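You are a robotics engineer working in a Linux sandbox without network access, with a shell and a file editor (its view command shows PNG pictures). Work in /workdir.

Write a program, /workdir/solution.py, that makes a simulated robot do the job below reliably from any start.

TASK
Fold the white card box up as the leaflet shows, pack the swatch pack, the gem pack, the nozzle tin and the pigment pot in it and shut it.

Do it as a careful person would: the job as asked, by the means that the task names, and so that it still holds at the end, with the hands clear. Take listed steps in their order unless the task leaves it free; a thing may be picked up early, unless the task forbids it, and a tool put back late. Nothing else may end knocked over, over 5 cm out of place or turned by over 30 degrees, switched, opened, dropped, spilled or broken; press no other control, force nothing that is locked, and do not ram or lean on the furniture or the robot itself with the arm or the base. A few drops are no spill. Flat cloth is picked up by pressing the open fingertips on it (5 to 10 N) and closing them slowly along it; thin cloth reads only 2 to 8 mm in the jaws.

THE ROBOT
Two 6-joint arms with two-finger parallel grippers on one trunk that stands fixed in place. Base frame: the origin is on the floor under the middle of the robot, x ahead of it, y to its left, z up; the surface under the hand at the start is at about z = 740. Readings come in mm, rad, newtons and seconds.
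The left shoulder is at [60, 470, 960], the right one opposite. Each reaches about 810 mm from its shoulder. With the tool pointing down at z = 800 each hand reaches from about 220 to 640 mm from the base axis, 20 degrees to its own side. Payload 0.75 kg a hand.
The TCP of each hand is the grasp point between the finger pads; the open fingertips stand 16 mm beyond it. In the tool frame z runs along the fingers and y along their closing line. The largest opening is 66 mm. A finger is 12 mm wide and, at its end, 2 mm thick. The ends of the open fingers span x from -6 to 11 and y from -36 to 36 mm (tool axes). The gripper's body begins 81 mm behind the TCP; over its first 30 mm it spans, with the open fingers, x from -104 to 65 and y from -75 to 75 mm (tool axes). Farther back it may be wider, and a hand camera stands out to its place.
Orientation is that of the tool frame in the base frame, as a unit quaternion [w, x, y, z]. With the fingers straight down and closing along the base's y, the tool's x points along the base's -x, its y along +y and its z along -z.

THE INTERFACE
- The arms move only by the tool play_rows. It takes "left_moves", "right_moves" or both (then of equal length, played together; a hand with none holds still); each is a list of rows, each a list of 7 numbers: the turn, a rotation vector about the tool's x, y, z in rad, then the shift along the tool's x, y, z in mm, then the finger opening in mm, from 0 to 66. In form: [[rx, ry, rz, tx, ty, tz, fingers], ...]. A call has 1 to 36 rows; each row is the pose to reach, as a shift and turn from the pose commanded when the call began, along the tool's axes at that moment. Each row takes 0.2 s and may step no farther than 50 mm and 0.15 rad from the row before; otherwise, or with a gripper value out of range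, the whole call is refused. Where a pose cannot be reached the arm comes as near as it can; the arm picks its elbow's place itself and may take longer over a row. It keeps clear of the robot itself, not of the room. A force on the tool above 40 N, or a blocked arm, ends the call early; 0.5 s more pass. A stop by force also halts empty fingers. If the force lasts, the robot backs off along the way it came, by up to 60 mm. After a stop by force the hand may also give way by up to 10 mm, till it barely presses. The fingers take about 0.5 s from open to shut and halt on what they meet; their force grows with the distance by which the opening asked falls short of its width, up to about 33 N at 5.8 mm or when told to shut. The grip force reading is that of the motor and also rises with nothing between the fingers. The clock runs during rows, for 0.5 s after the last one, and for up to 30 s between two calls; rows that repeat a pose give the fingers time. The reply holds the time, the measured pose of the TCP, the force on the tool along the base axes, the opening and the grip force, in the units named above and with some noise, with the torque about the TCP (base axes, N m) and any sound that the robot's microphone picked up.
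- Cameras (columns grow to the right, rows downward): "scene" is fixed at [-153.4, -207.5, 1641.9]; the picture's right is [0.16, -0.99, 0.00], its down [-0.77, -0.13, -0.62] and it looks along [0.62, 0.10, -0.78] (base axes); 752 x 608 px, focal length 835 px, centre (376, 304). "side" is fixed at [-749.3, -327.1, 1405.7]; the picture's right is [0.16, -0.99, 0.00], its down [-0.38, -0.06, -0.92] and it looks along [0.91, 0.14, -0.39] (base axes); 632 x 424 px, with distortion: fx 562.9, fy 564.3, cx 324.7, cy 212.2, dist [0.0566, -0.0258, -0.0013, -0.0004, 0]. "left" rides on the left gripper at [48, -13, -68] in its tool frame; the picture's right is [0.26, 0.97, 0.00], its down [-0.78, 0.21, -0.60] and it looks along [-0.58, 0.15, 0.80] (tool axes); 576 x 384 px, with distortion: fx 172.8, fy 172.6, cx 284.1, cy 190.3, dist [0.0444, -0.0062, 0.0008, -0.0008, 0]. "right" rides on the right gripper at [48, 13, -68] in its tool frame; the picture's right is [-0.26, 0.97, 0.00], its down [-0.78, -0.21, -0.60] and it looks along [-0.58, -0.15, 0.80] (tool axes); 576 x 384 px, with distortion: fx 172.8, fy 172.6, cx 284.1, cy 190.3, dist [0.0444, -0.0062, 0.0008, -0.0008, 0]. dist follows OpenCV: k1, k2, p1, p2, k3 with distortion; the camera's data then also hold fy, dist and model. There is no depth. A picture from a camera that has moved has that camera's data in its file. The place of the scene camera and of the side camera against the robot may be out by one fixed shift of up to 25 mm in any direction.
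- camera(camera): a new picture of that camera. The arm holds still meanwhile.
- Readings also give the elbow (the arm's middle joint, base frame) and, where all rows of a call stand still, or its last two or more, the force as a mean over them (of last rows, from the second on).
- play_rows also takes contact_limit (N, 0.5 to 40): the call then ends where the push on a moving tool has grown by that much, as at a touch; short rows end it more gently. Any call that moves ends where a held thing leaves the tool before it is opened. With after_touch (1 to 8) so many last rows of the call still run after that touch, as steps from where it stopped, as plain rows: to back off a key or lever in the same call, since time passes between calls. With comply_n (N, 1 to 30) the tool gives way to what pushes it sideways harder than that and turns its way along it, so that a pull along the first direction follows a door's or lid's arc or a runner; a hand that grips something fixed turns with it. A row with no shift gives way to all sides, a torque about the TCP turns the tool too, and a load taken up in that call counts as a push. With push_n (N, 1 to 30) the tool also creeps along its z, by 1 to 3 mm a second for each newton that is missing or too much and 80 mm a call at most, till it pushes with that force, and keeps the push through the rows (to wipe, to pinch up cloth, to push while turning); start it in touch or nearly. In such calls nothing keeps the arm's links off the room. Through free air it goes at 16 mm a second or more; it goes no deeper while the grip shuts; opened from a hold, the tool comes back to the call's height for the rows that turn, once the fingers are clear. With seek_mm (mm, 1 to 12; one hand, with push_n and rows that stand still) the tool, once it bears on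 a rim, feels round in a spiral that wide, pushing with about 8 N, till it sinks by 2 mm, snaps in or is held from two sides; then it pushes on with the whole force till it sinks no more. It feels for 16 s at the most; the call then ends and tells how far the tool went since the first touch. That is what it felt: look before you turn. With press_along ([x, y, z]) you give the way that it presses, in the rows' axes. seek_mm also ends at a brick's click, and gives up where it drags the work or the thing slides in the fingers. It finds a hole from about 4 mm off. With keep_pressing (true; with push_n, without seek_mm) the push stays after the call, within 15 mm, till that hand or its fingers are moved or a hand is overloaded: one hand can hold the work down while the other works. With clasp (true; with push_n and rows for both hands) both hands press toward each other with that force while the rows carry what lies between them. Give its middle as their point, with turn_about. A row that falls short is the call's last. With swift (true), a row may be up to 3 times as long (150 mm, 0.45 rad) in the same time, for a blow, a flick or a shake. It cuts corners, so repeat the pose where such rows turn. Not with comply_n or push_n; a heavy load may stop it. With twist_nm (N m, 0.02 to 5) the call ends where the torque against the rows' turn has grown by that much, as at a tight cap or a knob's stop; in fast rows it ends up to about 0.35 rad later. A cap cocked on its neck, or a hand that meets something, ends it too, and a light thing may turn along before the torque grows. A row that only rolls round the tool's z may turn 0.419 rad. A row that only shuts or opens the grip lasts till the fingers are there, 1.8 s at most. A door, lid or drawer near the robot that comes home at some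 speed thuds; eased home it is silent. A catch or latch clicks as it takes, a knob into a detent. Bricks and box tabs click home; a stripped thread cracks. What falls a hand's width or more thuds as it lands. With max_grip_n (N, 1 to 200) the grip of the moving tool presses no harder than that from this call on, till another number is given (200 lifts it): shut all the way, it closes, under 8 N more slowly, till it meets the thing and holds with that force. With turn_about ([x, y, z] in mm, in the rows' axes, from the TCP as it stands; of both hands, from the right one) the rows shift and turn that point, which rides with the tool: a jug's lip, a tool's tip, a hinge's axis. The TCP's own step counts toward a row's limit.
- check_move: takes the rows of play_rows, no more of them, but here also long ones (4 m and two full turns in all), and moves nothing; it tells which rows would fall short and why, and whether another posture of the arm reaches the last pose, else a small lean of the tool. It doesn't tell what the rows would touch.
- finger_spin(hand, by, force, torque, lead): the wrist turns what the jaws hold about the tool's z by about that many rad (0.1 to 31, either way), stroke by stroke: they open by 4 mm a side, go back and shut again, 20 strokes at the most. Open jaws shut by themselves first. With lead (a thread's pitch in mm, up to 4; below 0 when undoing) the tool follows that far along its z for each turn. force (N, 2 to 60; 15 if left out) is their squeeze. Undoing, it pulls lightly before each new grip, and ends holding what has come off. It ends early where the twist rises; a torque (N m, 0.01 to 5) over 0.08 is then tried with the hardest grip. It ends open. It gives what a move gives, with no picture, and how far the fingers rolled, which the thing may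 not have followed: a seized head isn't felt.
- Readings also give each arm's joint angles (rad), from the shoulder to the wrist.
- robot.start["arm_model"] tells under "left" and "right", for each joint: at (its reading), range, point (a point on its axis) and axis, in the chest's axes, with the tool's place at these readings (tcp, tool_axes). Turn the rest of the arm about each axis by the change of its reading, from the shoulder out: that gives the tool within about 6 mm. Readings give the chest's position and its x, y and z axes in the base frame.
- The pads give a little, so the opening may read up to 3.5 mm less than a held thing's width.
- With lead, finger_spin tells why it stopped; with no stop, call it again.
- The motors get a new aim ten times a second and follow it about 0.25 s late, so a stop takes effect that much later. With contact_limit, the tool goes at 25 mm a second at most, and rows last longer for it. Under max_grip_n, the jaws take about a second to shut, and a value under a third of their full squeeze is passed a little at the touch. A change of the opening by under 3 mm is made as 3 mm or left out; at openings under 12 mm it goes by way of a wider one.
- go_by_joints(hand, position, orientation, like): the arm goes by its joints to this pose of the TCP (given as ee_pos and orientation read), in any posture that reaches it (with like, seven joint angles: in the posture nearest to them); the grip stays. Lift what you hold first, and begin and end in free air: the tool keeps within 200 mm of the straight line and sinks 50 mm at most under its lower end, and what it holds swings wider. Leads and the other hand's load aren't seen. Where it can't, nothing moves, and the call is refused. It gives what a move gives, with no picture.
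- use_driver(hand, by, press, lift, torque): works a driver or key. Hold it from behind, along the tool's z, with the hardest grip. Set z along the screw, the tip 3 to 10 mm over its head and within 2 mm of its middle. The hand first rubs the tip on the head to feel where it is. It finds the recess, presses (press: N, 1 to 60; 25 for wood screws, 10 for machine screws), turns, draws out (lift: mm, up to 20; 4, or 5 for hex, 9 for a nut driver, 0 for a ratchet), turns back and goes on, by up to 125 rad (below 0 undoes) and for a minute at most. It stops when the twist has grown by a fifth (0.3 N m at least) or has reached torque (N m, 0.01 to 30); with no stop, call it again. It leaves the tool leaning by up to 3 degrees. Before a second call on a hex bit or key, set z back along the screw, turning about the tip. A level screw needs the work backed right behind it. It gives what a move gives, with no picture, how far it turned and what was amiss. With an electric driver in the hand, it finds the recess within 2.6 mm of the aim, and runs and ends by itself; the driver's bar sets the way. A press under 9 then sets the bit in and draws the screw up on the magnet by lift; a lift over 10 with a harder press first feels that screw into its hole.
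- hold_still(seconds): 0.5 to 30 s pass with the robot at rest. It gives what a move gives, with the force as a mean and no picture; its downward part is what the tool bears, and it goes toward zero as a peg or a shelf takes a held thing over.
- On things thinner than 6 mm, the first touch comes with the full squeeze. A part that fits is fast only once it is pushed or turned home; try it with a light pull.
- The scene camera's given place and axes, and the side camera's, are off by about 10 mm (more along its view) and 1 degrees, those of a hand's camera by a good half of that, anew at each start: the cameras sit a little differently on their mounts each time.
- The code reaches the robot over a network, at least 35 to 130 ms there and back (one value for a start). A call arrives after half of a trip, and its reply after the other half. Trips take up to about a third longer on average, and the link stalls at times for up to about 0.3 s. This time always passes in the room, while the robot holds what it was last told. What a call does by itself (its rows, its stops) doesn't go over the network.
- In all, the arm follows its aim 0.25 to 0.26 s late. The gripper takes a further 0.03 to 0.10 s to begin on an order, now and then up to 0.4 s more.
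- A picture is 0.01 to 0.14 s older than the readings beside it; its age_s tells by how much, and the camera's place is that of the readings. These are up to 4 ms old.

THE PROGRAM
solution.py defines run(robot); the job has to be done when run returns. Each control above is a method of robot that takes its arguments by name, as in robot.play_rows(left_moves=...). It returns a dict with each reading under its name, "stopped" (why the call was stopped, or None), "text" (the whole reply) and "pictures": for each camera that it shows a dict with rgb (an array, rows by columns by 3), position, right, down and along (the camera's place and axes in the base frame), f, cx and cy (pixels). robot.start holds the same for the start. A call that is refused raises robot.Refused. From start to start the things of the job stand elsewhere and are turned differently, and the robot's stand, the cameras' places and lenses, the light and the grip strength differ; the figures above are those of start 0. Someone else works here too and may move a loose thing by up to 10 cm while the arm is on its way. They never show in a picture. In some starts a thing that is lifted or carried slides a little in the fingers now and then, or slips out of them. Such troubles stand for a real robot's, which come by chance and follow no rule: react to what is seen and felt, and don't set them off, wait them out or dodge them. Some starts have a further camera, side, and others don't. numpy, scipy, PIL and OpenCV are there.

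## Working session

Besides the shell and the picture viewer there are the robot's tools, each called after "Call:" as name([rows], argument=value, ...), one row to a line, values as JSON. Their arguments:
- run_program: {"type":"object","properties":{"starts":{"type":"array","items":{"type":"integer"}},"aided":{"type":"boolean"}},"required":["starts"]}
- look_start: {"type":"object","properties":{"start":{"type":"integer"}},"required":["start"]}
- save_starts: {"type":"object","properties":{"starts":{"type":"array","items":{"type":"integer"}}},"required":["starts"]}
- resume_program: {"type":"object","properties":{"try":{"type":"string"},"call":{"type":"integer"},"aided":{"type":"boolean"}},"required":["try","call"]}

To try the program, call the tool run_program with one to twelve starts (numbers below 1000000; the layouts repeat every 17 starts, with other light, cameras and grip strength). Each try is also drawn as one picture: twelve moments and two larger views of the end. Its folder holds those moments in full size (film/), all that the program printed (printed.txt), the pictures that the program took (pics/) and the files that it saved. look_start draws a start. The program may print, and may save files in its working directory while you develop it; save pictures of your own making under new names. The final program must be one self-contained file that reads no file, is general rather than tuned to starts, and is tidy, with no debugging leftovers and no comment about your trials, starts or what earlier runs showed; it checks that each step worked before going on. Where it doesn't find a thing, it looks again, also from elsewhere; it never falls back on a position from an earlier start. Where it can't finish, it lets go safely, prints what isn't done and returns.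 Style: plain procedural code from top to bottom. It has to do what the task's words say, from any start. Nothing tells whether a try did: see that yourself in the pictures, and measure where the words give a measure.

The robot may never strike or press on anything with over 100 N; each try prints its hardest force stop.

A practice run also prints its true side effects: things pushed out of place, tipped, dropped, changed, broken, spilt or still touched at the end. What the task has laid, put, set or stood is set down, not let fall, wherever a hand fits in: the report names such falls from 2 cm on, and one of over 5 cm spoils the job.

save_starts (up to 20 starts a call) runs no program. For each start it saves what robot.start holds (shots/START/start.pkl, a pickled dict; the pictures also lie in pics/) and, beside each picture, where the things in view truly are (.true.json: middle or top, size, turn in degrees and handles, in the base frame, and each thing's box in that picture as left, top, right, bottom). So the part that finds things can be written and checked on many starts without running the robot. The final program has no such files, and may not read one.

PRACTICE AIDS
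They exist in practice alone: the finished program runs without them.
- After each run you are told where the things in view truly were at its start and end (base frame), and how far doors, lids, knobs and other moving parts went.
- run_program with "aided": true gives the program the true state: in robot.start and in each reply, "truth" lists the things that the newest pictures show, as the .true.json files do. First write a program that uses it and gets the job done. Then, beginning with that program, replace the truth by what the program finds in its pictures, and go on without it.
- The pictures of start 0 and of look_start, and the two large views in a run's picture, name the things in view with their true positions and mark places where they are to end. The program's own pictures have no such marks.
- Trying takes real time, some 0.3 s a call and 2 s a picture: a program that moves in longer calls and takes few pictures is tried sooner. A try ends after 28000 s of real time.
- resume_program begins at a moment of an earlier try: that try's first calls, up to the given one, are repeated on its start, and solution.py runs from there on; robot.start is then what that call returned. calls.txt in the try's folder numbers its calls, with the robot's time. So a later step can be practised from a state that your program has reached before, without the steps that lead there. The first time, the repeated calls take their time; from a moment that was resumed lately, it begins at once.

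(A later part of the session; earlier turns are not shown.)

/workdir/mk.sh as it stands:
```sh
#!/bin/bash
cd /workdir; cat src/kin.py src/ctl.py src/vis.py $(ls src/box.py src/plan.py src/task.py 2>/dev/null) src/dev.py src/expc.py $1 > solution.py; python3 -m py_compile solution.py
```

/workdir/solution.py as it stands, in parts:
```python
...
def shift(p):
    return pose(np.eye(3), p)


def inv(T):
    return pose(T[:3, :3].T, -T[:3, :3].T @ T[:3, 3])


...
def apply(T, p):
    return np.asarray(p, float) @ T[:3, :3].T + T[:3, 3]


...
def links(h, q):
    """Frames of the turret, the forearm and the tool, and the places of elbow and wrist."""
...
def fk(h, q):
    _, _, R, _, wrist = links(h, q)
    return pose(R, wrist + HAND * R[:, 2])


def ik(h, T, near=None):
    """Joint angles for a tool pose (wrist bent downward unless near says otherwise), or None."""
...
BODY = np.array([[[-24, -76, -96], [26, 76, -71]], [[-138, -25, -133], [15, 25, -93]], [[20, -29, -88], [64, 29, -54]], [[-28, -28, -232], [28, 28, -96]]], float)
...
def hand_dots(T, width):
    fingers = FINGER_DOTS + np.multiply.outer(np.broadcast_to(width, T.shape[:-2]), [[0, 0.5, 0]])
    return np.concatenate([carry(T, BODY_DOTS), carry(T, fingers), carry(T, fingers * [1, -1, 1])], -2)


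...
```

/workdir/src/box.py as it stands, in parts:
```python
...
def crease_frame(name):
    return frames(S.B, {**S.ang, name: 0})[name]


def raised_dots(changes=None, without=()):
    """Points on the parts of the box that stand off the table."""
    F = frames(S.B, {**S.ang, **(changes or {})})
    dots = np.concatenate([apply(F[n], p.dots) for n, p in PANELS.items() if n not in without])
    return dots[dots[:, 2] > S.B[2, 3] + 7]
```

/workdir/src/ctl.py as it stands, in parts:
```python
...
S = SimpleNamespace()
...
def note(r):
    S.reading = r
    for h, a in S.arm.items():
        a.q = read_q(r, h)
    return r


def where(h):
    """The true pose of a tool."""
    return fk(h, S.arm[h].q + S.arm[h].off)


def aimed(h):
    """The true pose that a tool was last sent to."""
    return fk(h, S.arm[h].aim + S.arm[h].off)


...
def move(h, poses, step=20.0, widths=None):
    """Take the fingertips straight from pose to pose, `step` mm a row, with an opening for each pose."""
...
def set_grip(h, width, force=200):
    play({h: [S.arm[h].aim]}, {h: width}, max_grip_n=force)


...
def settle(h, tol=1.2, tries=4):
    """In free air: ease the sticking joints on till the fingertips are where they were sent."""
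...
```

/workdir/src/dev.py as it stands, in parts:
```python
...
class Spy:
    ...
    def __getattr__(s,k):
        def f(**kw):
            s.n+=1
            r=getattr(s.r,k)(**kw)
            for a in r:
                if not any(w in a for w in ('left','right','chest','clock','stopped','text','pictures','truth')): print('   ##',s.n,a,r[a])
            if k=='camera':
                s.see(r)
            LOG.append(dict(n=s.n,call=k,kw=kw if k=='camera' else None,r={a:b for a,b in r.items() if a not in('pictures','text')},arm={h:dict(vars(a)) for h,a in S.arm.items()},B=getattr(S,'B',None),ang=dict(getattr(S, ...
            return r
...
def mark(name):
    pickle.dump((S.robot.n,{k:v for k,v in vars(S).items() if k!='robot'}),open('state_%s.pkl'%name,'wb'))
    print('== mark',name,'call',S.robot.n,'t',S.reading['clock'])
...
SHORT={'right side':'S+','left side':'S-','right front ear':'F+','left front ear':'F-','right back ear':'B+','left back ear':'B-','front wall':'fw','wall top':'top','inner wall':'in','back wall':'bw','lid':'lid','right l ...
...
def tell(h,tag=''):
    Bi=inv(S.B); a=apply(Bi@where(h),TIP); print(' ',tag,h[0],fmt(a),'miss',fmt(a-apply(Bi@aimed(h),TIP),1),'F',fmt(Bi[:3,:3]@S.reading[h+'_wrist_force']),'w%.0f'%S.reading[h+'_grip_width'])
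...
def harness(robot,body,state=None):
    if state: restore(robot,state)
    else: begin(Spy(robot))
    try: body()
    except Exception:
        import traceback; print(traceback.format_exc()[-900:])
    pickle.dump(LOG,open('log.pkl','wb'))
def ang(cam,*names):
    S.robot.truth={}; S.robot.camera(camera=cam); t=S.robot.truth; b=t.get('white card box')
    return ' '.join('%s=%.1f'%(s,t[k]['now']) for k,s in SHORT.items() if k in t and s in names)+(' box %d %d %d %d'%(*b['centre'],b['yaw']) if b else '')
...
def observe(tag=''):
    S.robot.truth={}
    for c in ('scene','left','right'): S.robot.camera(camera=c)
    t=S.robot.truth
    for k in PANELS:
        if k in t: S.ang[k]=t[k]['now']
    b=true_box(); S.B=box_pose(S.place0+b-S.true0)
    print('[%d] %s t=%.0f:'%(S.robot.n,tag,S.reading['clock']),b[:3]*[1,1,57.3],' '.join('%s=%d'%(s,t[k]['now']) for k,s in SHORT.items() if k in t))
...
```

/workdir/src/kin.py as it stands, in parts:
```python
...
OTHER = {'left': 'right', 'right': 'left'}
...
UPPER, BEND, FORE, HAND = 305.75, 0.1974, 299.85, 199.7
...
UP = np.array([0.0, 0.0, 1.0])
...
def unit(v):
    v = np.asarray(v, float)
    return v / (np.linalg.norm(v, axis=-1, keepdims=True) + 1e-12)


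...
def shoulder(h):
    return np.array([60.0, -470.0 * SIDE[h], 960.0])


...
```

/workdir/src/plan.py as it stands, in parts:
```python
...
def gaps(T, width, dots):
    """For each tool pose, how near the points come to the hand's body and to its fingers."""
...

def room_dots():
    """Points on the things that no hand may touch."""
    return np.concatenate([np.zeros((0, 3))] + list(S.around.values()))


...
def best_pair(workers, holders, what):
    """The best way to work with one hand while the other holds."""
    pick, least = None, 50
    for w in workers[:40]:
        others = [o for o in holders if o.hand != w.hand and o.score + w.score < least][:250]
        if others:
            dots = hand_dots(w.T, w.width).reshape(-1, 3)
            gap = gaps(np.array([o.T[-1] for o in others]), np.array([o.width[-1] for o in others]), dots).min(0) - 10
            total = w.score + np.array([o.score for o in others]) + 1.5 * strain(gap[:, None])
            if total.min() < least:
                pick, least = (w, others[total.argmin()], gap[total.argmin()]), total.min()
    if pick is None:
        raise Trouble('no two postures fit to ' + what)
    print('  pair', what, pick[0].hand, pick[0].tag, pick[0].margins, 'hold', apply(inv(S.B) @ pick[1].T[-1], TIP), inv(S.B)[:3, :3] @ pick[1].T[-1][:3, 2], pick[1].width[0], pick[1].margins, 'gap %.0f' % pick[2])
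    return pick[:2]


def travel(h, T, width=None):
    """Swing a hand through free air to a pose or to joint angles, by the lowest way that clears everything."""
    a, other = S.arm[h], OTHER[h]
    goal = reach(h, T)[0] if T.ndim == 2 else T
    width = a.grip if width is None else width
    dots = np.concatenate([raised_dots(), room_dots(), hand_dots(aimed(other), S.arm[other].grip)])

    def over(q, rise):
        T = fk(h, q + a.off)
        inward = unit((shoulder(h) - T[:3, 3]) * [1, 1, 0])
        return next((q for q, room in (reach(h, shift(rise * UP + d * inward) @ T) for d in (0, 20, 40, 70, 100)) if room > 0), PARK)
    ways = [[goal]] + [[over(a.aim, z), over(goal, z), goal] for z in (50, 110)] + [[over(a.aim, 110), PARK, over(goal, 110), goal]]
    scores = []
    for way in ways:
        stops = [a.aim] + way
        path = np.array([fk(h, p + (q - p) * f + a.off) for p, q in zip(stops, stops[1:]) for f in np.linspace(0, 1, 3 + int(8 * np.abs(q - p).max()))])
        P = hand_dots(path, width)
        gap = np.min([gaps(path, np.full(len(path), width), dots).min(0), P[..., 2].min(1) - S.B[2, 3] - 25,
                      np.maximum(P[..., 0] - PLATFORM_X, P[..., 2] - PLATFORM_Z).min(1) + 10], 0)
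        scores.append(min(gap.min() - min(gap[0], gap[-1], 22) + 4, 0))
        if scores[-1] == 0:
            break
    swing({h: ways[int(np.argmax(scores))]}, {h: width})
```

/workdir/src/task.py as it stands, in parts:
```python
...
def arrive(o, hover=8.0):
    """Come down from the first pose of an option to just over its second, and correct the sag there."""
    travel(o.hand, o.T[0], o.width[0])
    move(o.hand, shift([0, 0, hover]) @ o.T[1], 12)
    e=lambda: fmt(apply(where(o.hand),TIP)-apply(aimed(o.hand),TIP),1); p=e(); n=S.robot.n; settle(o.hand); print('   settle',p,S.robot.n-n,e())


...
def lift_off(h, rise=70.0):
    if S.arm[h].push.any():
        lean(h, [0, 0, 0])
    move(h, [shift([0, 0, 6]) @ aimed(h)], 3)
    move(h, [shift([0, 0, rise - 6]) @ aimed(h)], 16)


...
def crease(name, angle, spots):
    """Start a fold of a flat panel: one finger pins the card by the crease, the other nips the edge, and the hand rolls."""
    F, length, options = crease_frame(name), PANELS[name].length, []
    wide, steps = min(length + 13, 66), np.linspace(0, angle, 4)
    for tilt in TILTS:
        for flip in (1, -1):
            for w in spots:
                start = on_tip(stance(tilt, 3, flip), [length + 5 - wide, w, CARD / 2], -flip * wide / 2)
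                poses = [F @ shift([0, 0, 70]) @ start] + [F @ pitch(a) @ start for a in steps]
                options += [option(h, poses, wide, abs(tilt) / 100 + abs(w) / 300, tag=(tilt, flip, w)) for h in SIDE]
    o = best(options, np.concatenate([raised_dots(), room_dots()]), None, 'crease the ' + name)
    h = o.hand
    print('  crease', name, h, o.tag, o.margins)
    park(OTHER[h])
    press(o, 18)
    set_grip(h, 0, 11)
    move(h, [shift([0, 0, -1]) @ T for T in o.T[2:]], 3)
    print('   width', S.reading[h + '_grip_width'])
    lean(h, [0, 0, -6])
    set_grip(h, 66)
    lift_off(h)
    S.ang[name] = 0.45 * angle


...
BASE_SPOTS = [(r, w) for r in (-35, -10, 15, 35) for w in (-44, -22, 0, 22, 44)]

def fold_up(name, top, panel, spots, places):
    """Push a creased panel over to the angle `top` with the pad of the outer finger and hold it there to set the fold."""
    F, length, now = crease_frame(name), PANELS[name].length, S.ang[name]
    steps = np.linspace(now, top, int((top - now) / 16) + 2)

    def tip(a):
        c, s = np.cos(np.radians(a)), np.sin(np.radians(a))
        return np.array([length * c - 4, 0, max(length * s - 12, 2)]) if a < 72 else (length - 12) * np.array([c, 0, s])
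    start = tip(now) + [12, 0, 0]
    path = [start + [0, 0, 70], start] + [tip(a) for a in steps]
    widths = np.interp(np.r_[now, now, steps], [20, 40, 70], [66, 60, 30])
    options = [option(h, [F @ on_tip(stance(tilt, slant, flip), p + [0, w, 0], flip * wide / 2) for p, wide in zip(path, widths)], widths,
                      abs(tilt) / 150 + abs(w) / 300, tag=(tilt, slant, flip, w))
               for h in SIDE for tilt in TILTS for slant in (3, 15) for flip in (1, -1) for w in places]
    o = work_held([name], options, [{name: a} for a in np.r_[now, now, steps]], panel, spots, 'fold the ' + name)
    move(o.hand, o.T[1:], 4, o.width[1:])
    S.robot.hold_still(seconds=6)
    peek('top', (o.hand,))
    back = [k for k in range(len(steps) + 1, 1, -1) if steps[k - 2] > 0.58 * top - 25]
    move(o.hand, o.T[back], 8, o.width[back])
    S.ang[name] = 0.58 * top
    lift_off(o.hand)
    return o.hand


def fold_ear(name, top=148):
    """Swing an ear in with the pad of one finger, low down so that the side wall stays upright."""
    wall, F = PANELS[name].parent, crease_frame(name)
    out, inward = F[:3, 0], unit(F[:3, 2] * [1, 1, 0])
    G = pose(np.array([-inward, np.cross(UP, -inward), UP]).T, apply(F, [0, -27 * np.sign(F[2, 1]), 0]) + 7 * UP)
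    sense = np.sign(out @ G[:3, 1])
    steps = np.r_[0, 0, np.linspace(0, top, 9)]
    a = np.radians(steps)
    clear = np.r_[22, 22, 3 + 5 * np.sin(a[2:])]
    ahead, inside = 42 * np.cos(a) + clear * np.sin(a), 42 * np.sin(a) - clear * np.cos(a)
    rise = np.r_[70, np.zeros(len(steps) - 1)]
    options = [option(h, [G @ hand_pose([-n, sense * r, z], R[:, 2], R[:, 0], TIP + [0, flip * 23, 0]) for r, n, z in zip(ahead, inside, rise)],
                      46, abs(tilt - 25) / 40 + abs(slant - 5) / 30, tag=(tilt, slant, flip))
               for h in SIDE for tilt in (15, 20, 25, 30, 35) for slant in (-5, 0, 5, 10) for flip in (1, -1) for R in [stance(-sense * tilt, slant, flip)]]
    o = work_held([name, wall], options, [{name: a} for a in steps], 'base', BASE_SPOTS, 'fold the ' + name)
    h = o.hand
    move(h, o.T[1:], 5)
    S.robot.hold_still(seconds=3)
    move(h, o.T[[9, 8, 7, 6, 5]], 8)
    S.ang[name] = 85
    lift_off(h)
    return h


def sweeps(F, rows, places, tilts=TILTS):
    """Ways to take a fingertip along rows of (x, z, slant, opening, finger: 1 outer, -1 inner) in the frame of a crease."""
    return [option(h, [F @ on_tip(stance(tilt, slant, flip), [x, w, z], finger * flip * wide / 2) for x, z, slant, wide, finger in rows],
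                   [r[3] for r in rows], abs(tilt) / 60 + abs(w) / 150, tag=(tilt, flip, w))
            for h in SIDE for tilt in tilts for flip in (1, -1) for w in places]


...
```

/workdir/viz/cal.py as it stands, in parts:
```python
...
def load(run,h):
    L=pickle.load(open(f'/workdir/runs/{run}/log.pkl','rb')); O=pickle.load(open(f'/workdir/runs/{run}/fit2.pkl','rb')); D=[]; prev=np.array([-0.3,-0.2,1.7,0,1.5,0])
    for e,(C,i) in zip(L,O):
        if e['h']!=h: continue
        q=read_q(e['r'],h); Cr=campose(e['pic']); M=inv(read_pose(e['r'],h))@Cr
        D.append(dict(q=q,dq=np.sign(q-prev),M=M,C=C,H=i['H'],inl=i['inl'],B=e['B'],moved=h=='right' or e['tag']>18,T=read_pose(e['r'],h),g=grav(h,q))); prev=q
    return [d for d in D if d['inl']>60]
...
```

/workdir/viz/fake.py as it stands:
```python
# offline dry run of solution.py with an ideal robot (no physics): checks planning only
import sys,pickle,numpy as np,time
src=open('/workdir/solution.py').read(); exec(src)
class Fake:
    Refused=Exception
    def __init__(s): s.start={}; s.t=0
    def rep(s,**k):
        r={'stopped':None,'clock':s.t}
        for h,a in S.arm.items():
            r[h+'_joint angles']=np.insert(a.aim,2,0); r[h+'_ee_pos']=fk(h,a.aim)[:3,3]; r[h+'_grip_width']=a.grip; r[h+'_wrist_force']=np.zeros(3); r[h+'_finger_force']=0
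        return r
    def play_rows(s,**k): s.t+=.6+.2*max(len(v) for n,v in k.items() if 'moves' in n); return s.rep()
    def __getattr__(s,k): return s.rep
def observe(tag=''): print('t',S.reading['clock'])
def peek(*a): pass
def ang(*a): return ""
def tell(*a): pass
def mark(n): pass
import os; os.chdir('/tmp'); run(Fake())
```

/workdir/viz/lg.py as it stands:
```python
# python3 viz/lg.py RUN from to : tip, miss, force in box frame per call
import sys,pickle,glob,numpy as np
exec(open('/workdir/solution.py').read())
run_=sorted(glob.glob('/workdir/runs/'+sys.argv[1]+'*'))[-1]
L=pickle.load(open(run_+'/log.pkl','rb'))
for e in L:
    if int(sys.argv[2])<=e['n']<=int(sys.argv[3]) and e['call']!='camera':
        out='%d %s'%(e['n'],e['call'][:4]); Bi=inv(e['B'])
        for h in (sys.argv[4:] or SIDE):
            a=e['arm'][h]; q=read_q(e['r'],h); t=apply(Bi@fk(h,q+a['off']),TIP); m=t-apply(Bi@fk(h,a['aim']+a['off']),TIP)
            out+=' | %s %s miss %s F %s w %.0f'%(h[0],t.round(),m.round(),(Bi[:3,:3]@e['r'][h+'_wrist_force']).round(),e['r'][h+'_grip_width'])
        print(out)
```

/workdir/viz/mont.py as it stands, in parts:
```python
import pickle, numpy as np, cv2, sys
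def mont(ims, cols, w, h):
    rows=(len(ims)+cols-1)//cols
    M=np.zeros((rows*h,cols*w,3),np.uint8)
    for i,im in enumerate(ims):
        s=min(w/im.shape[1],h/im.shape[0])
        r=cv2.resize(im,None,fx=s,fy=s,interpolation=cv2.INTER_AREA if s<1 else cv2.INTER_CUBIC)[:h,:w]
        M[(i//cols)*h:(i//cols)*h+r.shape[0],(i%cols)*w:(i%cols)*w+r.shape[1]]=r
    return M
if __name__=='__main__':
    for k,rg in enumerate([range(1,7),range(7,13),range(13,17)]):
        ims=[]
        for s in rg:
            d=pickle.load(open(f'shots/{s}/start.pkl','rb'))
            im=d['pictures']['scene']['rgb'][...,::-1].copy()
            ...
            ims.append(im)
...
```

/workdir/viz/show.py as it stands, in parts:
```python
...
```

```bash
cd /workdir && sed -i "s/'pictures','truth'))/'pictures','truth','taken'))/" src/dev.py && cat > src/exp8.py <<'E'
def body():
    F=crease_frame('front wall')
    rows=[(85,130,25,30),(85,70,25,30),(30,80,32,60),(-5,83,38,64),(-25,80,40,52),(-33,77,40,45),(-37,66,27,43),(-39,55,18,43),(-38,42,12,41),(-32,30,8,35),(-20,20,5,23),(-11,17,0,14)]
    o=[o for o in sweeps(F,[r+(-1,) for r in rows],(0,),(0,)) if o.hand=='left' and o.tag[1]==1][0]; h='left'
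    move(h,o.T[:2],15,o.width[:2]); settle(h)
    for k in range(2,len(rows)):
        move(h,o.T[k],4,o.width[k]); tell(h,ang(h,'S+','S-','F+','F-','fw','top','in')[:-21])
        if where(h)[2,3]-aimed(h)[2,3]>25: return
    set_grip(h,0,15); tell(h,ang(h,'S+','S-','F+','F-','fw','top','in')[:-21])
    set_grip(h,30); lift_off(h); lift_off('right'); observe(); mark('front')
def run(robot): harness(robot,body,'/workdir/runs/027_start8/state_front1.pkl')
E
./mk.sh src/exp8.py && python3 viz/fake.py | grep -v "settle\|##"
```

```text
t 26.000000000000004
```

Call:
resume_program(try="027_start8", call=269, aided=true)

```text
start 8: the program ran to its end; ended at 486 s after 18 calls; force stops 0; side effects: kit box is still touched; kit box roll is still touched; kit box inner is still touched; picture: runs/029_start8/film.png
truly, at the start (base frame, mm): white card box middle [451.0, -26.0, 741.0], turned -178.0 degrees; swatch pack middle [340.0, 253.0, 750.0], turned -175.0 degrees; white card box inside top [451.0, -28.0, 743.0], turned -178.0 degrees; gem pack middle [545.0, 210.0, 750.0], turned -103.0 degrees; nozzle tin middle [527.0, 305.0, 750.0], turned 120.0 degrees; pigment pot middle [620.0, 288.0, 751.0], turned -149.0 degrees; white card box right side middle [338.0, -31.0, 741.0], turned to -0.0 degrees (shut 90.0, open 0.0); white card box right back ear middle [343.0, -133.0, 741.0], turned to 0.0 degrees (shut 90.0, open 0.0); white card box right front ear middle [334.0, 72.0, 741.0], turned to -0.0 degrees (shut 90.0, open 0.0); white card box back wall middle [456.0, -129.0, 741.0], turned to -0.0 degrees (shut 90.0, open 0.0); white card box front wall middle [447.0, 77.0, 741.0], turned to -0.0 degrees (shut 90.0, open 0.0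); white card box wall top middle [446.0, 107.0, 741.0], turned to -0.0 degrees (shut 90.0, open 0.0); white card box inner wall middle [445.0, 137.0, 741.0], turned to -0.0 degrees (shut 90.0, open 0.0); white card box right lid wing middle [358.0, -234.0, 741.0], turned to 0.0 degrees (shut 90.0, open 0.0); white card box left side middle [564.0, -21.0, 741.0], turned to -0.0 degrees (shut 90.0, open 0.0); white card box lid middle [460.0, -227.0, 741.0], turned to 0.0 degrees (shut 90.0, open 0.0)
truly, at the end (base frame, mm): white card box middle [415.0, 16.0, 741.0], turned -174.0 degrees; swatch pack middle [340.0, 253.0, 750.0], turned -175.0 degrees; white card box inside top [415.0, 14.0, 743.0], turned -174.0 degrees; gem pack middle [545.0, 210.0, 750.0], turned -103.0 degrees; nozzle tin middle [527.0, 305.0, 750.0], turned 120.0 degrees; pigment pot middle [620.0, 288.0, 751.0], turned -149.0 degrees; white card box inner wall middle [411.0, 57.0, 804.0], turned to 60.8 degrees (shut 90.0, open 0.0); white card box wall top middle [408.0, 84.0, 797.0], turned to 13.0 degrees (shut 90.0, open 0.0); white card box right back ear middle [357.0, -68.0, 775.0], turned to 80.9 degrees (shut 90.0, open 0.0); white card box front wall middle [408.0, 89.0, 768.0], turned to 98.1 degrees (shut 90.0, open 0.0); white card box right side middle [321.0, 6.0, 767.0], turned to 72.5 degrees (shut 90.0, open 0.0); white card box left front ear middle [479.0, 81.0, 774.0], turned to 119.7 degrees (shut 90.0, open 0.0); white card box back wall middle [426.0, -87.0, 741.0], turned to 0.0 degrees (shut 90.0, open 0.0); white card box right front ear middle [339.0, 67.0, 774.0], turned to 120.3 degrees (shut 90.0, open 0.0); white card box left side middle [509.0, 26.0,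 767.0], turned to 72.8 degrees (shut 90.0, open 0.0); white card box left back ear middle [489.0, -53.0, 775.0], turned to 83.5 degrees (shut 90.0, open 0.0)
truly, parts that move: white card box right side turns from 90 (shut) to 0 (open) degrees: -0 at the start, -0 to 72.5 on the way, 72.5 at the end; white card box right back ear turns from 90 (shut) to 0 (open) degrees: 0 at the start, 0 to 80.9 on the way, 80.9 at the end; white card box right front ear turns from 90 (shut) to 0 (open) degrees: -0 at the start, -0 to 120.3 on the way, 120.3 at the end; white card box back wall turns from 90 (shut) to 0 (open) degrees: -0 at the start, -0 to -0 on the way, 0 at the end; white card box front wall turns from 90 (shut) to 0 (open) degrees: -0 at the start, -0 to 98.2 on the way, 98.1 at the end; white card box wall top turns from 90 (shut) to 0 (open) degrees: -0 at the start, -0 to 13 on the way, 13 at the end; white card box inner wall turns from 90 (shut) to 0 (open) degrees: -0 at the start, -0 to 65.6 on the way, 60.8 at the end; white card box right lid wing turns from 90 (shut) to 0 (open) degrees: 0 at the start, 0 to 0 on the way, 0 at the end
  S+=66.8 S-=67.4 F+=80.4 F-=84.7 fw=44.5 top=7.2 in=58. l 133,-0,67 miss 1.1,-0.0,1.3 F 4,3,1 w60
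  S+=66.8 S-=67.4 F+=80.4 F-=84.7 fw=64.5 top=8.6 in=62. l 98,-1,65 miss 1.7,-0.6,0.6 F 4,2,2 w62
  S+=66.8 S-=67.4 F+=82.7 F-=84.7 fw=74.7 top=9.4 in=65. l 72,-2,67 miss 0.4,-2.0,2.5 F 4,3,2 w52
  S+=66.8 S-=67.4 F+=97.9 F-=97.5 fw=88.6 top=6.7 in=55. l 62,-2,66 miss 1.3,-2.0,2.0 F 5,4,4 w45
  S+=68.7 S-=69.3 F+=108.7 F-=108.2 fw=94.1 top=7.4 in=58. l 55,-3,65 miss -3.4,-2.7,7.0 F 4,5,5 w42
  S+=70.6 S-=71.1 F+=115.9 F-=115.3 fw=97.7 top=8.2 in=60. l 52,-3,64 miss -6.4,-3.0,13.8 F 6,5,11 w42
  S+=71.6 S-=72.0 F+=118.3 F-=117.8 fw=98.2 top=11.3 in=59. l 50,-4,64 miss -8.3,-3.5,24.5 F 13,10,20 w41
  S+=72.5 S-=72.8 F+=120.2 F-=119.7 fw=98.1 top=13.0 in=60. l 49,-4,63 miss -12.9,-3.6,34.2 F 12,12,26 w39
```

```bash
cd /workdir && cat > src/exp8.py <<'E'
def body():
    F=crease_frame('front wall')
    rows=[(85,130,25,30),(85,70,25,30),(30,80,32,60),(-5,81,34,60),(-20,75,30,50),(-24,66,20,48),(-25,58,12,46),(-25,50,8,42),(-26,40,5,38),(-24,30,3,32),(-18,20,0,23),(-11,17,0,14)]
    o=[o for o in sweeps(F,[r+(-1,) for r in rows],(0,),(0,)) if o.hand=='left' and o.tag[1]==1][0]; h='left'
    move(h,o.T[:2],15,o.width[:2]); settle(h)
    for k in range(2,len(rows)):
        if k==5: S.arm[h].push=np.array([0,0,-4.])
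        move(h,o.T[k],4,o.width[k]); tell(h,ang(h,'S+','S-','F+','F-','fw','top','in')[:-21])
        if where(h)[2,3]-aimed(h)[2,3]>25: return
    set_grip(h,0,15); tell(h,ang(h,'S+','S-','F+','F-','fw','top','in')[:-21])
    set_grip(h,30); lift_off(h); lift_off('right'); observe(); mark('front')
def run(robot): harness(robot,body,'/workdir/runs/027_start8/state_front1.pkl')
E
./mk.sh src/exp8.py && python3 viz/fake.py | grep -v "settle\|##"
```

```text
t 25.8
```

Call:
resume_program(try="027_start8", call=269, aided=true)

```text
start 8: the program ran to its end; ended at 484 s after 17 calls; force stops 0; side effects: kit box is still touched; kit box inner is still touched; picture: runs/030_start8/film.png
truly, at the start (base frame, mm): white card box middle [451.0, -26.0, 741.0], turned -178.0 degrees; swatch pack middle [340.0, 253.0, 750.0], turned -175.0 degrees; white card box inside top [451.0, -28.0, 743.0], turned -178.0 degrees; gem pack middle [545.0, 210.0, 750.0], turned -103.0 degrees; nozzle tin middle [527.0, 305.0, 750.0], turned 120.0 degrees; pigment pot middle [620.0, 288.0, 751.0], turned -149.0 degrees; white card box right side middle [338.0, -31.0, 741.0], turned to -0.0 degrees (shut 90.0, open 0.0); white card box right back ear middle [343.0, -133.0, 741.0], turned to 0.0 degrees (shut 90.0, open 0.0); white card box right front ear middle [334.0, 72.0, 741.0], turned to -0.0 degrees (shut 90.0, open 0.0); white card box back wall middle [456.0, -129.0, 741.0], turned to -0.0 degrees (shut 90.0, open 0.0); white card box front wall middle [447.0, 77.0, 741.0], turned to -0.0 degrees (shut 90.0, open 0.0); white card box wall top middle [446.0, 107.0, 741.0], turned to -0.0 degrees (shut 90.0, open 0.0); white card box inner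 wall middle [445.0, 137.0, 741.0], turned to -0.0 degrees (shut 90.0, open 0.0); white card box right lid wing middle [358.0, -234.0, 741.0], turned to 0.0 degrees (shut 90.0, open 0.0); white card box left side middle [564.0, -21.0, 741.0], turned to -0.0 degrees (shut 90.0, open 0.0); white card box lid middle [460.0, -227.0, 741.0], turned to 0.0 degrees (shut 90.0, open 0.0)
truly, at the end (base frame, mm): white card box middle [415.0, 16.0, 741.0], turned -174.0 degrees; swatch pack middle [340.0, 253.0, 750.0], turned -175.0 degrees; white card box inside top [415.0, 14.0, 743.0], turned -174.0 degrees; gem pack middle [545.0, 210.0, 750.0], turned -103.0 degrees; nozzle tin middle [527.0, 305.0, 750.0], turned 120.0 degrees; pigment pot middle [620.0, 288.0, 751.0], turned -149.0 degrees; white card box inner wall middle [410.0, 65.0, 805.0], turned to 71.0 degrees (shut 90.0, open 0.0); white card box wall top middle [407.0, 91.0, 798.0], turned to 9.2 degrees (shut 90.0, open 0.0); white card box right back ear middle [355.0, -68.0, 776.0], turned to 80.9 degrees (shut 90.0, open 0.0); white card box front wall middle [407.0, 92.0, 768.0], turned to 90.5 degrees (shut 90.0, open 0.0); white card box right side middle [320.0, 6.0, 767.0], turned to 69.7 degrees (shut 90.0, open 0.0); white card box left front ear middle [478.0, 85.0, 776.0], turned to 111.7 degrees (shut 90.0, open 0.0); white card box back wall middle [426.0, -87.0, 741.0], turned to 0.0 degrees (shut 90.0, open 0.0); white card box right front ear middle [339.0, 71.0, 776.0], turned to 112.6 degrees (shut 90.0, open 0.0); white card box left side middle [510.0, 26.0, 767.0], turned to 70.2 degrees (shut 90.0, open 0.0); white card box left back ear middle [491.0, -53.0, 776.0], turned to 83.5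 degrees (shut 90.0, open 0.0)
truly, parts that move: white card box right side turns from 90 (shut) to 0 (open) degrees: -0 at the start, -0 to 69.7 on the way, 69.7 at the end; white card box right back ear turns from 90 (shut) to 0 (open) degrees: 0 at the start, 0 to 80.9 on the way, 80.9 at the end; white card box right front ear turns from 90 (shut) to 0 (open) degrees: -0 at the start, -0 to 112.6 on the way, 112.6 at the end; white card box back wall turns from 90 (shut) to 0 (open) degrees: -0 at the start, -0 to -0 on the way, 0 at the end; white card box front wall turns from 90 (shut) to 0 (open) degrees: -0 at the start, -0 to 90.5 on the way, 90.5 at the end; white card box wall top turns from 90 (shut) to 0 (open) degrees: -0 at the start, -0 to 10.3 on the way, 9.2 at the end; white card box inner wall turns from 90 (shut) to 0 (open) degrees: -0 at the start, -0 to 71 on the way, 71 at the end; white card box right lid wing turns from 90 (shut) to 0 (open) degrees: 0 at the start, 0 to 0 on the way, 0 at the end
  S+=66.8 S-=67.4 F+=80.4 F-=84.7 fw=45.2 top=7.3 in=58. l 132,-1,68 miss -0.1,-1.4,2.0 F 5,3,3 w60
  S+=66.8 S-=67.4 F+=80.4 F-=84.7 fw=64.2 top=9.3 in=65. l 96,-3,67 miss -0.4,-2.6,1.5 F 5,3,2 w60
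  S+=66.8 S-=67.4 F+=82.5 F-=84.7 fw=72.9 top=10.3 in=69. l 77,-3,67 miss -0.9,-2.9,2.5 F 6,3,2 w52
  S+=66.7 S-=67.4 F+=94.8 F-=94.1 fw=80.3 top=9.8 in=70. l 68,-3,67 miss -6.9,-3.1,7.8 F 3,2,9 w49
  S+=67.5 S-=68.1 F+=102.2 F-=101.5 fw=84.7 top=9.4 in=70. l 63,-3,68 miss -11.2,-3.3,13.1 F 1,3,12 w48
  S+=68.5 S-=69.0 F+=107.5 F-=106.7 fw=87.7 top=9.1 in=70. l 57,-3,68 miss -14.9,-3.5,19.0 F 1,2,15 w43
  S+=69.7 S-=70.2 F+=112.5 F-=111.7 fw=90.5 top=9.2 in=71. l 52,-4,67 miss -17.2,-3.6,26.7 F 1,3,19 w40
```

```bash
cd /workdir && python3 - <<'E'
s=open('src/task.py').read()
s=s.replace("def fold_up(name, top, panel, spots, places):","def fold_up(name, top, panel, spots, places, hold=6):")
s=s.replace("    S.robot.hold_still(seconds=6)\n    peek('top', (o.hand,))\n","    tell(o.hand,ang(o.hand,SHORT[name],'F+','F-'))\n    note(S.robot.hold_still(seconds=hold))\n    tell(o.hand,ang(o.hand,SHORT[name],'F+','F-'))\n")
s=s.replace("    print('  pair'","    0 and print('  pair'")
s=s.replace("print('   settle',p,S.robot.n-n,e())","0 and print('   settle',p,S.robot.n-n,e())")
s=s.replace("steps = np.r_[0, 0, np.linspace(0, top, 9)]","steps = np.r_[S.ang[name], S.ang[name], np.linspace(S.ang[name], top, 9)]")
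s=s.replace("clear = np.r_[22, 22,  3","clear = np.r_[22, 22, 3").replace("3 + 5 * np.sin(a[2:])]","3 + 5 * np.abs(np.sin(a[2:]))]")
open('src/task.py','w').write(s)
s=open('src/plan.py').read()
s=s.replace("    print('  pair'","    0 and print('  pair'")
open('src/plan.py','w').write(s)
E
cat > src/exp8.py <<'E'
def body():
    h=fold_up('right side',150,'base',BASE_SPOTS,(-50,-25,0,25,50),28); lift_off(OTHER[h]); observe()
    h=fold_up('left side',172,'base',BASE_SPOTS,(-50,-25,0,25,50),6); lift_off(OTHER[h]); observe()
    mark('sides')
    for ear in ('right front ear','left front ear','right back ear','left back ear'):
        h=fold_ear(ear); lift_off(OTHER[h]); observe()
    mark('ears')
def run(robot): harness(robot,body,'/workdir/runs/023_start8/state_sides.pkl')
E
./mk.sh src/exp8.py && python3 viz/fake.py | grep -v "settle\|##"
```

```text
t 30.400000000000006
t 64.2
t 92.99999999999999
t 122.79999999999998
t 157.20000000000002
t 195.00000000000006
```

Call:
resume_program(try="023_start8", call=155, aided=true)

```text
start 8: the program ran to its end; ended at 310 s after 12 calls; force stops 0; side effects: kit box is still touched; kit box right side is still touched; picture: runs/031_start8/film.png
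truly, at the start (base frame, mm): white card box middle [451.0, -26.0, 741.0], turned -178.0 degrees; swatch pack middle [340.0, 253.0, 750.0], turned -175.0 degrees; white card box inside top [451.0, -28.0, 743.0], turned -178.0 degrees; gem pack middle [545.0, 210.0, 750.0], turned -103.0 degrees; nozzle tin middle [527.0, 305.0, 750.0], turned 120.0 degrees; pigment pot middle [620.0, 288.0, 751.0], turned -149.0 degrees; white card box right side middle [338.0, -31.0, 741.0], turned to -0.0 degrees (shut 90.0, open 0.0); white card box right back ear middle [343.0, -133.0, 741.0], turned to 0.0 degrees (shut 90.0, open 0.0); white card box right front ear middle [334.0, 72.0, 741.0], turned to -0.0 degrees (shut 90.0, open 0.0); white card box back wall middle [456.0, -129.0, 741.0], turned to -0.0 degrees (shut 90.0, open 0.0); white card box front wall middle [447.0, 77.0, 741.0], turned to -0.0 degrees (shut 90.0, open 0.0); white card box wall top middle [446.0, 107.0, 741.0], turned to -0.0 degrees (shut 90.0, open 0.0); white card box inner wall middle [445.0, 137.0, 741.0], turned to -0.0 degrees (shut 90.0, open 0.0); white card box right lid wing middle [358.0, -234.0, 741.0], turned to 0.0 degrees (shut 90.0, open 0.0); white card box left side middle [564.0, -21.0, 741.0], turned to -0.0 degrees (shut 90.0, open 0.0); white card box lid middle [460.0, -227.0, 741.0], turned to 0.0 degrees (shut 90.0, open 0.0)
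truly, at the end (base frame, mm): white card box middle [414.0, 17.0, 741.0], turned -174.0 degrees; swatch pack middle [340.0, 253.0, 750.0], turned -175.0 degrees; white card box inside top [415.0, 15.0, 743.0], turned -174.0 degrees; gem pack middle [545.0, 210.0, 750.0], turned -103.0 degrees; nozzle tin middle [527.0, 305.0, 750.0], turned 120.0 degrees; pigment pot middle [620.0, 288.0, 751.0], turned -149.0 degrees; white card box right side middle [350.0, 10.0, 756.0], turned to 145.9 degrees (shut 90.0, open 0.0); white card box left side middle [507.0, 27.0, 767.0], turned to 74.9 degrees (shut 90.0, open 0.0); white card box left front ear middle [496.0, 129.0, 767.0], turned to 0.4 degrees (shut 90.0, open 0.0); white card box front wall middle [404.0, 120.0, 742.0], turned to 0.0 degrees (shut 90.0, open 0.0); white card box right back ear middle [353.0, -90.0, 767.0], turned to -26.9 degrees (shut 90.0, open 0.0); white card box back wall middle [425.0, -86.0, 741.0], turned to 0.0 degrees (shut 90.0, open 0.0); white card box wall top middle [400.0, 149.0, 742.0], turned to 0.1 degrees (shut 90.0, open 0.0); white card box right front ear middle [332.0, 108.0, 767.0], turned to -26.9 degrees (shut 90.0, open 0.0); white card box inner wall middle [397.0, 178.0, 747.0], turned to 11.0 degrees (shut 90.0, open 0.0); white card box left back ear middle [518.0, -75.0, 767.0], turned to 0.3 degrees (shut 90.0, open 0.0)
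truly, parts that move: white card box right side turns from 90 (shut) to 0 (open) degrees: -0 at the start, -0 to 145.9 on the way, 145.9 at the end; white card box right back ear turns from 90 (shut) to 0 (open) degrees: 0 at the start, -26.9 to 0 on the way, -26.9 at the end; white card box right front ear turns from 90 (shut) to 0 (open) degrees: -0 at the start, -26.9 to -0 on the way, -26.9 at the end; white card box back wall turns from 90 (shut) to 0 (open) degrees: -0 at the start, -0 to -0 on the way, 0 at the end; white card box front wall turns from 90 (shut) to 0 (open) degrees: -0 at the start, -0 to -0 on the way, 0 at the end; white card box wall top turns from 90 (shut) to 0 (open) degrees: -0 at the start, -0 to 0.1 on the way, 0.1 at the end; white card box inner wall turns from 90 (shut) to 0 (open) degrees: -0 at the start, -0 to 11 on the way, 11 at the end; white card box right lid wing turns from 90 (shut) to 0 (open) degrees: 0 at the start, 0 to 0 on the way, 0 at the end
  S+=142.0 F+=-13.7 F-=0.4 box 414 16 741 -174 r -17,39,33 miss 2.9,2.5,6.1 F -11,11,9 w31
  S+=145.8 F+=-26.8 F-=0.4 box 414 17 741 -174 r -17,36,31 miss 3.3,-0.1,4.0 F -5,5,7 w31
Traceback (most recent call last):
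  File "solution.py", line 919, in harness
    try: body()
         ~~~~^^
  File "solution.py", line 961, in body
    h=fold_up('right side',150,'base',BASE_SPOTS,(-50,-25,0,25,50),28); lift_off(OTHER[h]); observe()
  File "solution.py", line 805, in fold_up
    move(o.hand, o.T[back], 8, o.width[back])
    ~~~~^^^^^^^^^^^^^^^^^^^^^^^^^^^^^^^^^^^^^
  File "solution.py", line 250, in move
    play({h: path}, {h: grips})
    ~~~~^^^^^^^^^^^^^^^^^^^^^^^
  File "solution.py", line 234, in play
    raise Trouble(r['stopped'] or short[0])
<run_path>.Trouble: right hand out of reach, approached as far as the arm can
```

```bash
cd /workdir && python3 - <<'E'
import pickle
exec(open('/workdir/solution.py').read())
L=pickle.load(open('runs/031_start8/log.pkl','rb'))
for e in L[-3:]:
    r=e['r']; print(e['n'],e['call'],{k:v for k,v in r.items() if 'reach' in k}, r['right_ee_pos'], r['right_joint angles'], r['left_joint angles'], e['arm']['right']['aim'].round(2))
E
python3 viz/lg.py 031 162 170; tail -5 runs/031_start8/calls.txt
```

```text
165 hold_still {} [368.3, 8.7, 788.8] [1.038, 0.75, 0.0, 1.398, -0.188, 0.646, -0.531] [0.85, 0.969, 0.0, 1.026, -0.155, 1.044, 0.934] [ 1.   0.8  1.4 -0.2  0.6 -0.5]
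162 play | l [ 35. -48.   4.] miss [0. 1. 1.] F [-1.  0. 22.] w 60 | r [-21.  95.  50.] miss [-1.  0.  1.] F [2. 0. 1.] w 30
163 play | l [ 35. -48.   4.] miss [1. 1. 1.] F [-2. -1. 21.] w 60 | r [-17.  39.  33.] miss [3. 3. 6.] F [-11.  11.   9.] w 31
165 hold | l [ 35. -48.   4.] miss [1. 1. 1.] F [-0. -0. 22.] w 60 | r [-17.  36.  31.] miss [ 3. -0.  4.] F [-5.  5.  7.] w 31
167 play | l [ 35. -48.   4.] miss [1. 1. 1.] F [-0.  0. 21.] w 60 | r [-17.  36.  31.] miss [  3. -47. -15.] F [-1.  3.  6.] w 31
163 281.0 s play_rows
164 281.1 s camera
165 309.6 s hold_still
166 309.7 s camera
167 310.4 s play_rowsTraceback (most recent call last):
  File "<stdin>", line 5, in <module>
KeyError: 'right_ee_pos'
```

```bash
cd /workdir && python3 - <<'E'
import pickle
exec(open('/workdir/solution.py').read())
L=pickle.load(open('runs/031_start8/log.pkl','rb'))
r=L[-1]['r']; print({k:v for k,v in r.items() if 'left' not in k})
for e in L[-5:]:
    a=e['arm']['right']; print(e['n'],a['cmd'][:3,3],np.round(ik('right',a['cmd'],a['aim']),3).tolist(),a['way'])
print(apply(fk('left',L[-1]['arm']['left']['q']),[0,0,0]),links('left',L[-1]['arm']['left']['q'])[4],links('right',L[-1]['arm']['right']['q'])[4])
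E
```

```text
{'stopped': None, 'clock': 310.4, 'right_ee_pos': [368.2, 8.9, 788.8], 'right_orientation': [-0.185, 0.738, -0.649, 0.024], 'right_wrist_force': [-3.3, -1.7, 5.7], 'right_wrist_torque': [-0.16, 0.24, -0.01], 'right_grip_width': 31.0, 'right_finger_force': 1.6, 'right_joint angles': [1.04, 0.752, 0.0, 1.398, -0.194, 0.646, -0.525], 'right_elbow': [186.0, -256.1, 1139.0], 'right hand out of reach, approached as far as the arm can': 'row 1 (row 1: the arm would meet the other arm; short by 15.0 mm and 0.017 rad)', "right joints allow a turn about the tool's z of": [0.0, 0.0], 'chest position': [-0.5, -0.0, 960.1], 'chest axes': [[1.0, 0.0, 0.0005], [0.0, 1.0, 0.0002], [-0.0005, -0.0002, 1.0]], 'truth': [{'name': 'white card box', 'centre': [414.0, 17.0, 741.0], 'size': [173.0, 153.0, 3.0], 'yaw': -174.0, 'tilt': 0, 'foot_top_z': [740.0, 743.0]}, {'name': 'swatch pack', 'centre': [340.0, 253.0, 750.0], 'size': [72.0, 38.0, 20.0], 'yaw': -175.0, 'tilt': 0, 'foot_top_z': [740.0, 760.0]}, {'name': 'white card box inside', 'top': [415.0, 15.0, 743.0], 'size': [146.0, 116.0], 'yaw': -174.0}, {'name': 'gem pack', 'centre': [545.0, 210.0, 750.0], 'size': [60.0, 40.0, 20.0], 'yaw': -103.0, 'tilt': 0, 'foot_top_z': [740.0, 760.0]}, {'name': 'nozzle tin', 'centre': [527.0, 305.0, 750.0], 'size': [47.0, 47.0, 20.0], 'yaw': 120.0, 'tilt': 0, 'foot_top_z': [740.0, 760.0]}, {'name': 'pigment pot', 'centre': [620.0, 288.0, 751.0], 'size': [37.0, 37.0, 22.0], 'yaw': -149.0, 'tilt': 0, 'foot_top_z': [740.0, 762.0]}, {'name': 'white card box right side', 'centre': [350.0, 10.0, 756.0], 'moves': 'turns', 'axis': [-0.11, 0.99, 0.0], 'pivot': [328.0, 8.0, 741.0], 'now': 145.9, 'shut_open': [90.0, 0.0]}, {'name': 'white card box left side', 'centre': [507.0, 27.0, 767.0], 'moves':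 'turns', 'axis': [0.11, -0.99, 0.0], 'pivot': [501.0, 26.0, 741.0], 'now': 74.9, 'shut_open': [90.0, 0.0]}, {'name': 'white card box left front ear', 'centre': [496.0, 129.0, 767.0], 'handles': [[491.0, 151.0, 757.0]], 'moves': 'turns', 'axis': [0.26, 0.03, 0.97], 'pivot': [500.0, 100.0, 768.0], 'now': 0.4, 'shut_open': [90.0, 0.0]}, {'name': 'white card box front wall', 'centre': [404.0, 120.0, 742.0], 'moves': 'turns', 'axis': [0.99, 0.11, 0.0], 'pivot': [406.0, 93.0, 741.0], 'now': 0.0, 'shut_open': [90.0, 0.0]}, {'name': 'white card box right back ear', 'centre': [353.0, -90.0, 767.0], 'handles': [[346.0, -111.0, 773.0]], 'moves': 'turns', 'axis': [0.82, 0.09, 0.56], 'pivot': [359.0, -63.0, 757.0], 'now': -26.9, 'shut_open': [90.0, 0.0]}, {'name': 'white card box back wall', 'centre': [425.0, -86.0, 741.0], 'moves': 'turns', 'axis': [-0.99, -0.11, 0.0], 'pivot': [423.0, -59.0, 741.0], 'now': 0.0, 'shut_open': [90.0, 0.0]}, {'name': 'white card box wall top', 'centre': [400.0, 149.0, 742.0], 'moves': 'turns', 'axis': [0.99, 0.11, 0.0], 'pivot': [401.0, 146.0, 742.0], 'now': 0.1, 'shut_open': [90.0, 0.0]}, {'name': 'white card box right front ear', 'centre': [332.0, 108.0, 767.0], 'handles': [[321.0, 127.0, 773.0]], 'moves': 'turns', 'axis': [-0.82, -0.09, -0.56], 'pivot': [343.0, 83.0, 757.0], 'now': -26.9, 'shut_open': [90.0, 0.0]}, {'name': 'white card box inner wall', 'centre': [397.0, 178.0, 747.0], 'handles': [[395.0, 196.0, 750.0]], 'moves': 'turns', 'axis': [0.99, 0.11, 0.0], 'pivot': [400.0, 153.0, 742.0], 'now': 11.0, 'shut_open': [90.0, 0.0]}, {'name': 'white card box left back ear', 'centre': [518.0, -75.0, 767.0], 'handles': [[518.0, -98.0, 757.0]], 'moves': 'turns', 'axis': [-0.26, -0.03, -0.97], 'pivot': [515.0, -46.0, 768.0], 'now': 0.3, 'shut_open': [90.0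, 0.0]}]}
163 [308.1   1.9 810.4] [1.141, 0.609, 1.59, -0.257, 0.601, -0.376] [-1.  1. -1.  1. -1. -1.]
164 [373.5  11.4 793.8] [1.034, 0.745, 1.396, -0.198, 0.625, -0.523] [-1.  1. -1.  1. -1. -1.]
165 [373.5  11.4 793.8] [1.034, 0.745, 1.396, -0.198, 0.625, -0.523] [-1.  1. -1.  1. -1. -1.]
166 [373.5  11.4 793.8] [1.034, 0.745, 1.396, -0.198, 0.625, -0.523] [-1.  1. -1.  1. -1. -1.]
167 [373.5  11.4 793.8] [1.034, 0.745, 1.396, -0.198, 0.625, -0.523] [ 1. -1.  1. -1. -1.  1.]
[460.   54.8 760.6] [425.8  53.4 957.3] [313.7 -39.6 974.8]
```

```bash
cd /workdir && python3 - <<'E'
import pickle
exec(open('/workdir/solution.py').read())
L=pickle.load(open('runs/031_start8/log.pkl','rb'))
a=L[-1]['arm']
def fore(h,q):
    _,_,_,e,w=links(h,q); return np.array([w+(e-w)*f for f in np.linspace(0,.8,17)])
for nm,Tr,Tl in (('measured',fk('right',a['right']['q']),fk('left',a['left']['q'])),('cmd',a['right']['cmd'],a['left']['cmd'])):
  for up in (0,10):
    T=shift([0,0,up])@Tr
    ql=ik('left',Tl,a['left']['q']); qr=ik('right',T,a['right']['q'])
    def d(T,P):
        X=apply(inv(T),P); return [round(np.linalg.norm(np.maximum(np.maximum(lo-X,X-hi),0),axis=1).min()) for lo,hi in BODY]
    print(nm,up,'R hand-L fore',d(T,fore('left',ql)),'L hand-R fore',d(Tl,fore('right',qr)),'hand-hand',d(T,hand_dots(Tl,60)), 'fore-fore',np.linalg.norm(fore('left',ql)[:,None]-fore('right',qr),axis=2).min())
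E
python3 viz/show.py 031 2 600 right 2>&1 | tail -1; ls runs/031_start8/film | tail -2
```

```text
measured 0 R hand-L fore [66, 59, 127, 91] L hand-R fore [164, 155, 167, 103] hand-hand [6, 48, 35, 45] fore-fore 146.31472328159836
measured 10 R hand-L fore [58, 52, 121, 87] L hand-R fore [172, 160, 176, 102] hand-hand [8, 46, 34, 44] fore-fore 147.4226441666762
cmd 0 R hand-L fore [46, 40, 109, 78] L hand-R fore [182, 168, 187, 102] hand-hand [6, 38, 33, 36] fore-fore 148.70970104279954
cmd 10 R hand-L fore [42, 34, 104, 74] L hand-R fore [190, 175, 196, 104] hand-hand [9, 36, 39, 34] fore-fore 151.241809129319
10_310s.png
11_310s.png
```

```bash
cd /workdir && python3 - <<'E'
s=open('src/plan.py').read()
s=s.replace('''def room_dots():''','''def forearm_dots(h, T):
    """Points along the forearm, from the wrist back, for tool poses T."""
    wrist = T[..., :3, 3] - HAND * T[..., :3, 2]
    w = wrist - shoulder(h)
    half = np.linalg.norm(w, axis=-1, keepdims=True) / 2
    elbow = shoulder(h) + w / 2 + unit(UP - unit(w) * unit(w)[..., 2:]) * np.sqrt(np.maximum(303 ** 2 - half ** 2, 0))
    return wrist[..., None, :] + (elbow - wrist)[..., None, :] * np.linspace(0, 0.6, 6)[:, None]


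def arm_gaps(h, T, width, others, widths):
    """How much room is left between one arm at each of the poses T and the other arm at each of its poses."""
    own, far = hand_dots(T, width), forearm_dots(OTHER[h], others)
    hands = gaps(others[:, None], widths[:, None], own).min(0) - 10
    return np.min([hands, gaps(others[:, None], widths[:, None], forearm_dots(h, T))[0] - 58, gaps(T, width, far[:, None])[0] - 58], 0)


def room_dots():''')
s=s.replace('''            dots = hand_dots(w.T, w.width).reshape(-1, 3)
            gap = gaps(np.array([o.T[-1] for o in others]), np.array([o.width[-1] for o in others]), dots).min(0) - 10
''','''            gap = arm_gaps(w.hand, w.T, w.width, np.array([o.T[-1] for o in others]), np.array([o.width[-1] for o in others])).min(1)
''')
s=s.replace("np.concatenate([raised_dots(), room_dots(), hand_dots(aimed(other), S.arm[other].grip)])","np.concatenate([raised_dots(), room_dots()])")
s=s.replace("P[..., 2].min(1) - S.B[2, 3] - 25,\n","P[..., 2].min(1) - S.B[2, 3] - 25,\n                      arm_gaps(h, path, np.full(len(path), width), aimed(other)[None], np.array([S.arm[other].grip]))[0] + 10,\n")
s=s.replace("    0 and print('  pair'","    S.talk and print('  pair'")
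open('src/plan.py','w').write(s)
s=open('src/dev.py').read()
s=s.replace("LOG=[]\n","LOG=[]; S.talk=0\n").replace("vars(S).items() if k!='robot'","vars(S).items() if k not in('robot','talk')")
open('src/dev.py','w').write(s)
E
./mk.sh src/exp8.py && sed -i 's/^import os; os.chdir/S.talk=1; import os; os.chdir/' viz/fake.py && time python3 viz/fake.py | grep -v "settle\|##"
```

```text
  pair fold the right side right (0, 15, 1, 25) [73.2 79.2 28.2 55.9] hold [ 30.3 -42.5   3.7] [-0.1  0.  -1. ] 26.0 [37.3 68.3 99.  21.9] gap 2
t 33.400000000000006
  pair fold the left side left (-30, 15, 1, 50) [30.1 28.5 99.  18.7] hold [-30.3  20.6   3.7] [ 0.1 -0.  -1. ] 60.0 [52.5 68.3 99.  15.3] gap 20
t 67.6
  pair fold the right front ear left (30, 0, -1) [18.9 31.9 44.7 16.7] hold [-30.3   0.7   4.5] [ 0.3  0.  -1. ] 60.0 [59.1 57.5 99.  18. ] gap 20
t 97.19999999999997
  pair fold the left front ear left (25, 5, -1) [70.5 40.1 99.  15.6] hold [-30.8 -23.3   5.3] [ 0.4 -0.1 -0.9] 60.0 [49.7 31.8 99.  12.2] gap 13
t 130.79999999999995
  pair fold the right back ear right (35, 5, 1) [29.1 23.6 70.1 17.7] hold [30.3 21.4  4.5] [-0.3 -0.  -1. ] 60.0 [59.7 57.5 99.   8.9] gap 24
t 161.39999999999998
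  pair fold the left back ear right (35, 10, -1) [36.1 22.8 99.  14.3] hold [12.4 -4.   4.5] [-0.2 -0.3 -1. ] 60.0 [71.1 57.5 55.4 15. ] gap 15
t 200.6
real	0m5.703s
user	0m5.260s
sys	0m0.301s
```

```bash
cd /workdir && sed -i 's/o.score + w.score < least\]\[:250\]/o.score + w.score < least][:600]/' src/plan.py && ./mk.sh src/exp8.py && time python3 viz/fake.py | grep -v "settle\|##" | head -3
```

```text
  pair fold the right side right (-10, 15, 1, 25) [60.6 68.9 28.7 40.8] hold [ 30.6 -44.5   5.3] [-0.5 -0.1 -0.9] 60.0 [50.6 28.1 99.   8.9] gap 13
t 33.00000000000001
  pair fold the left side left (-30, 15, 1, 50) [30.1 28.5 99.  18.7] hold [-30.3  20.6   3.7] [ 0.1 -0.  -1. ] 60.0 [52.5 68.3 99.  15.3] gap 20
real	0m6.688s
user	0m6.253s
sys	0m0.354s
```

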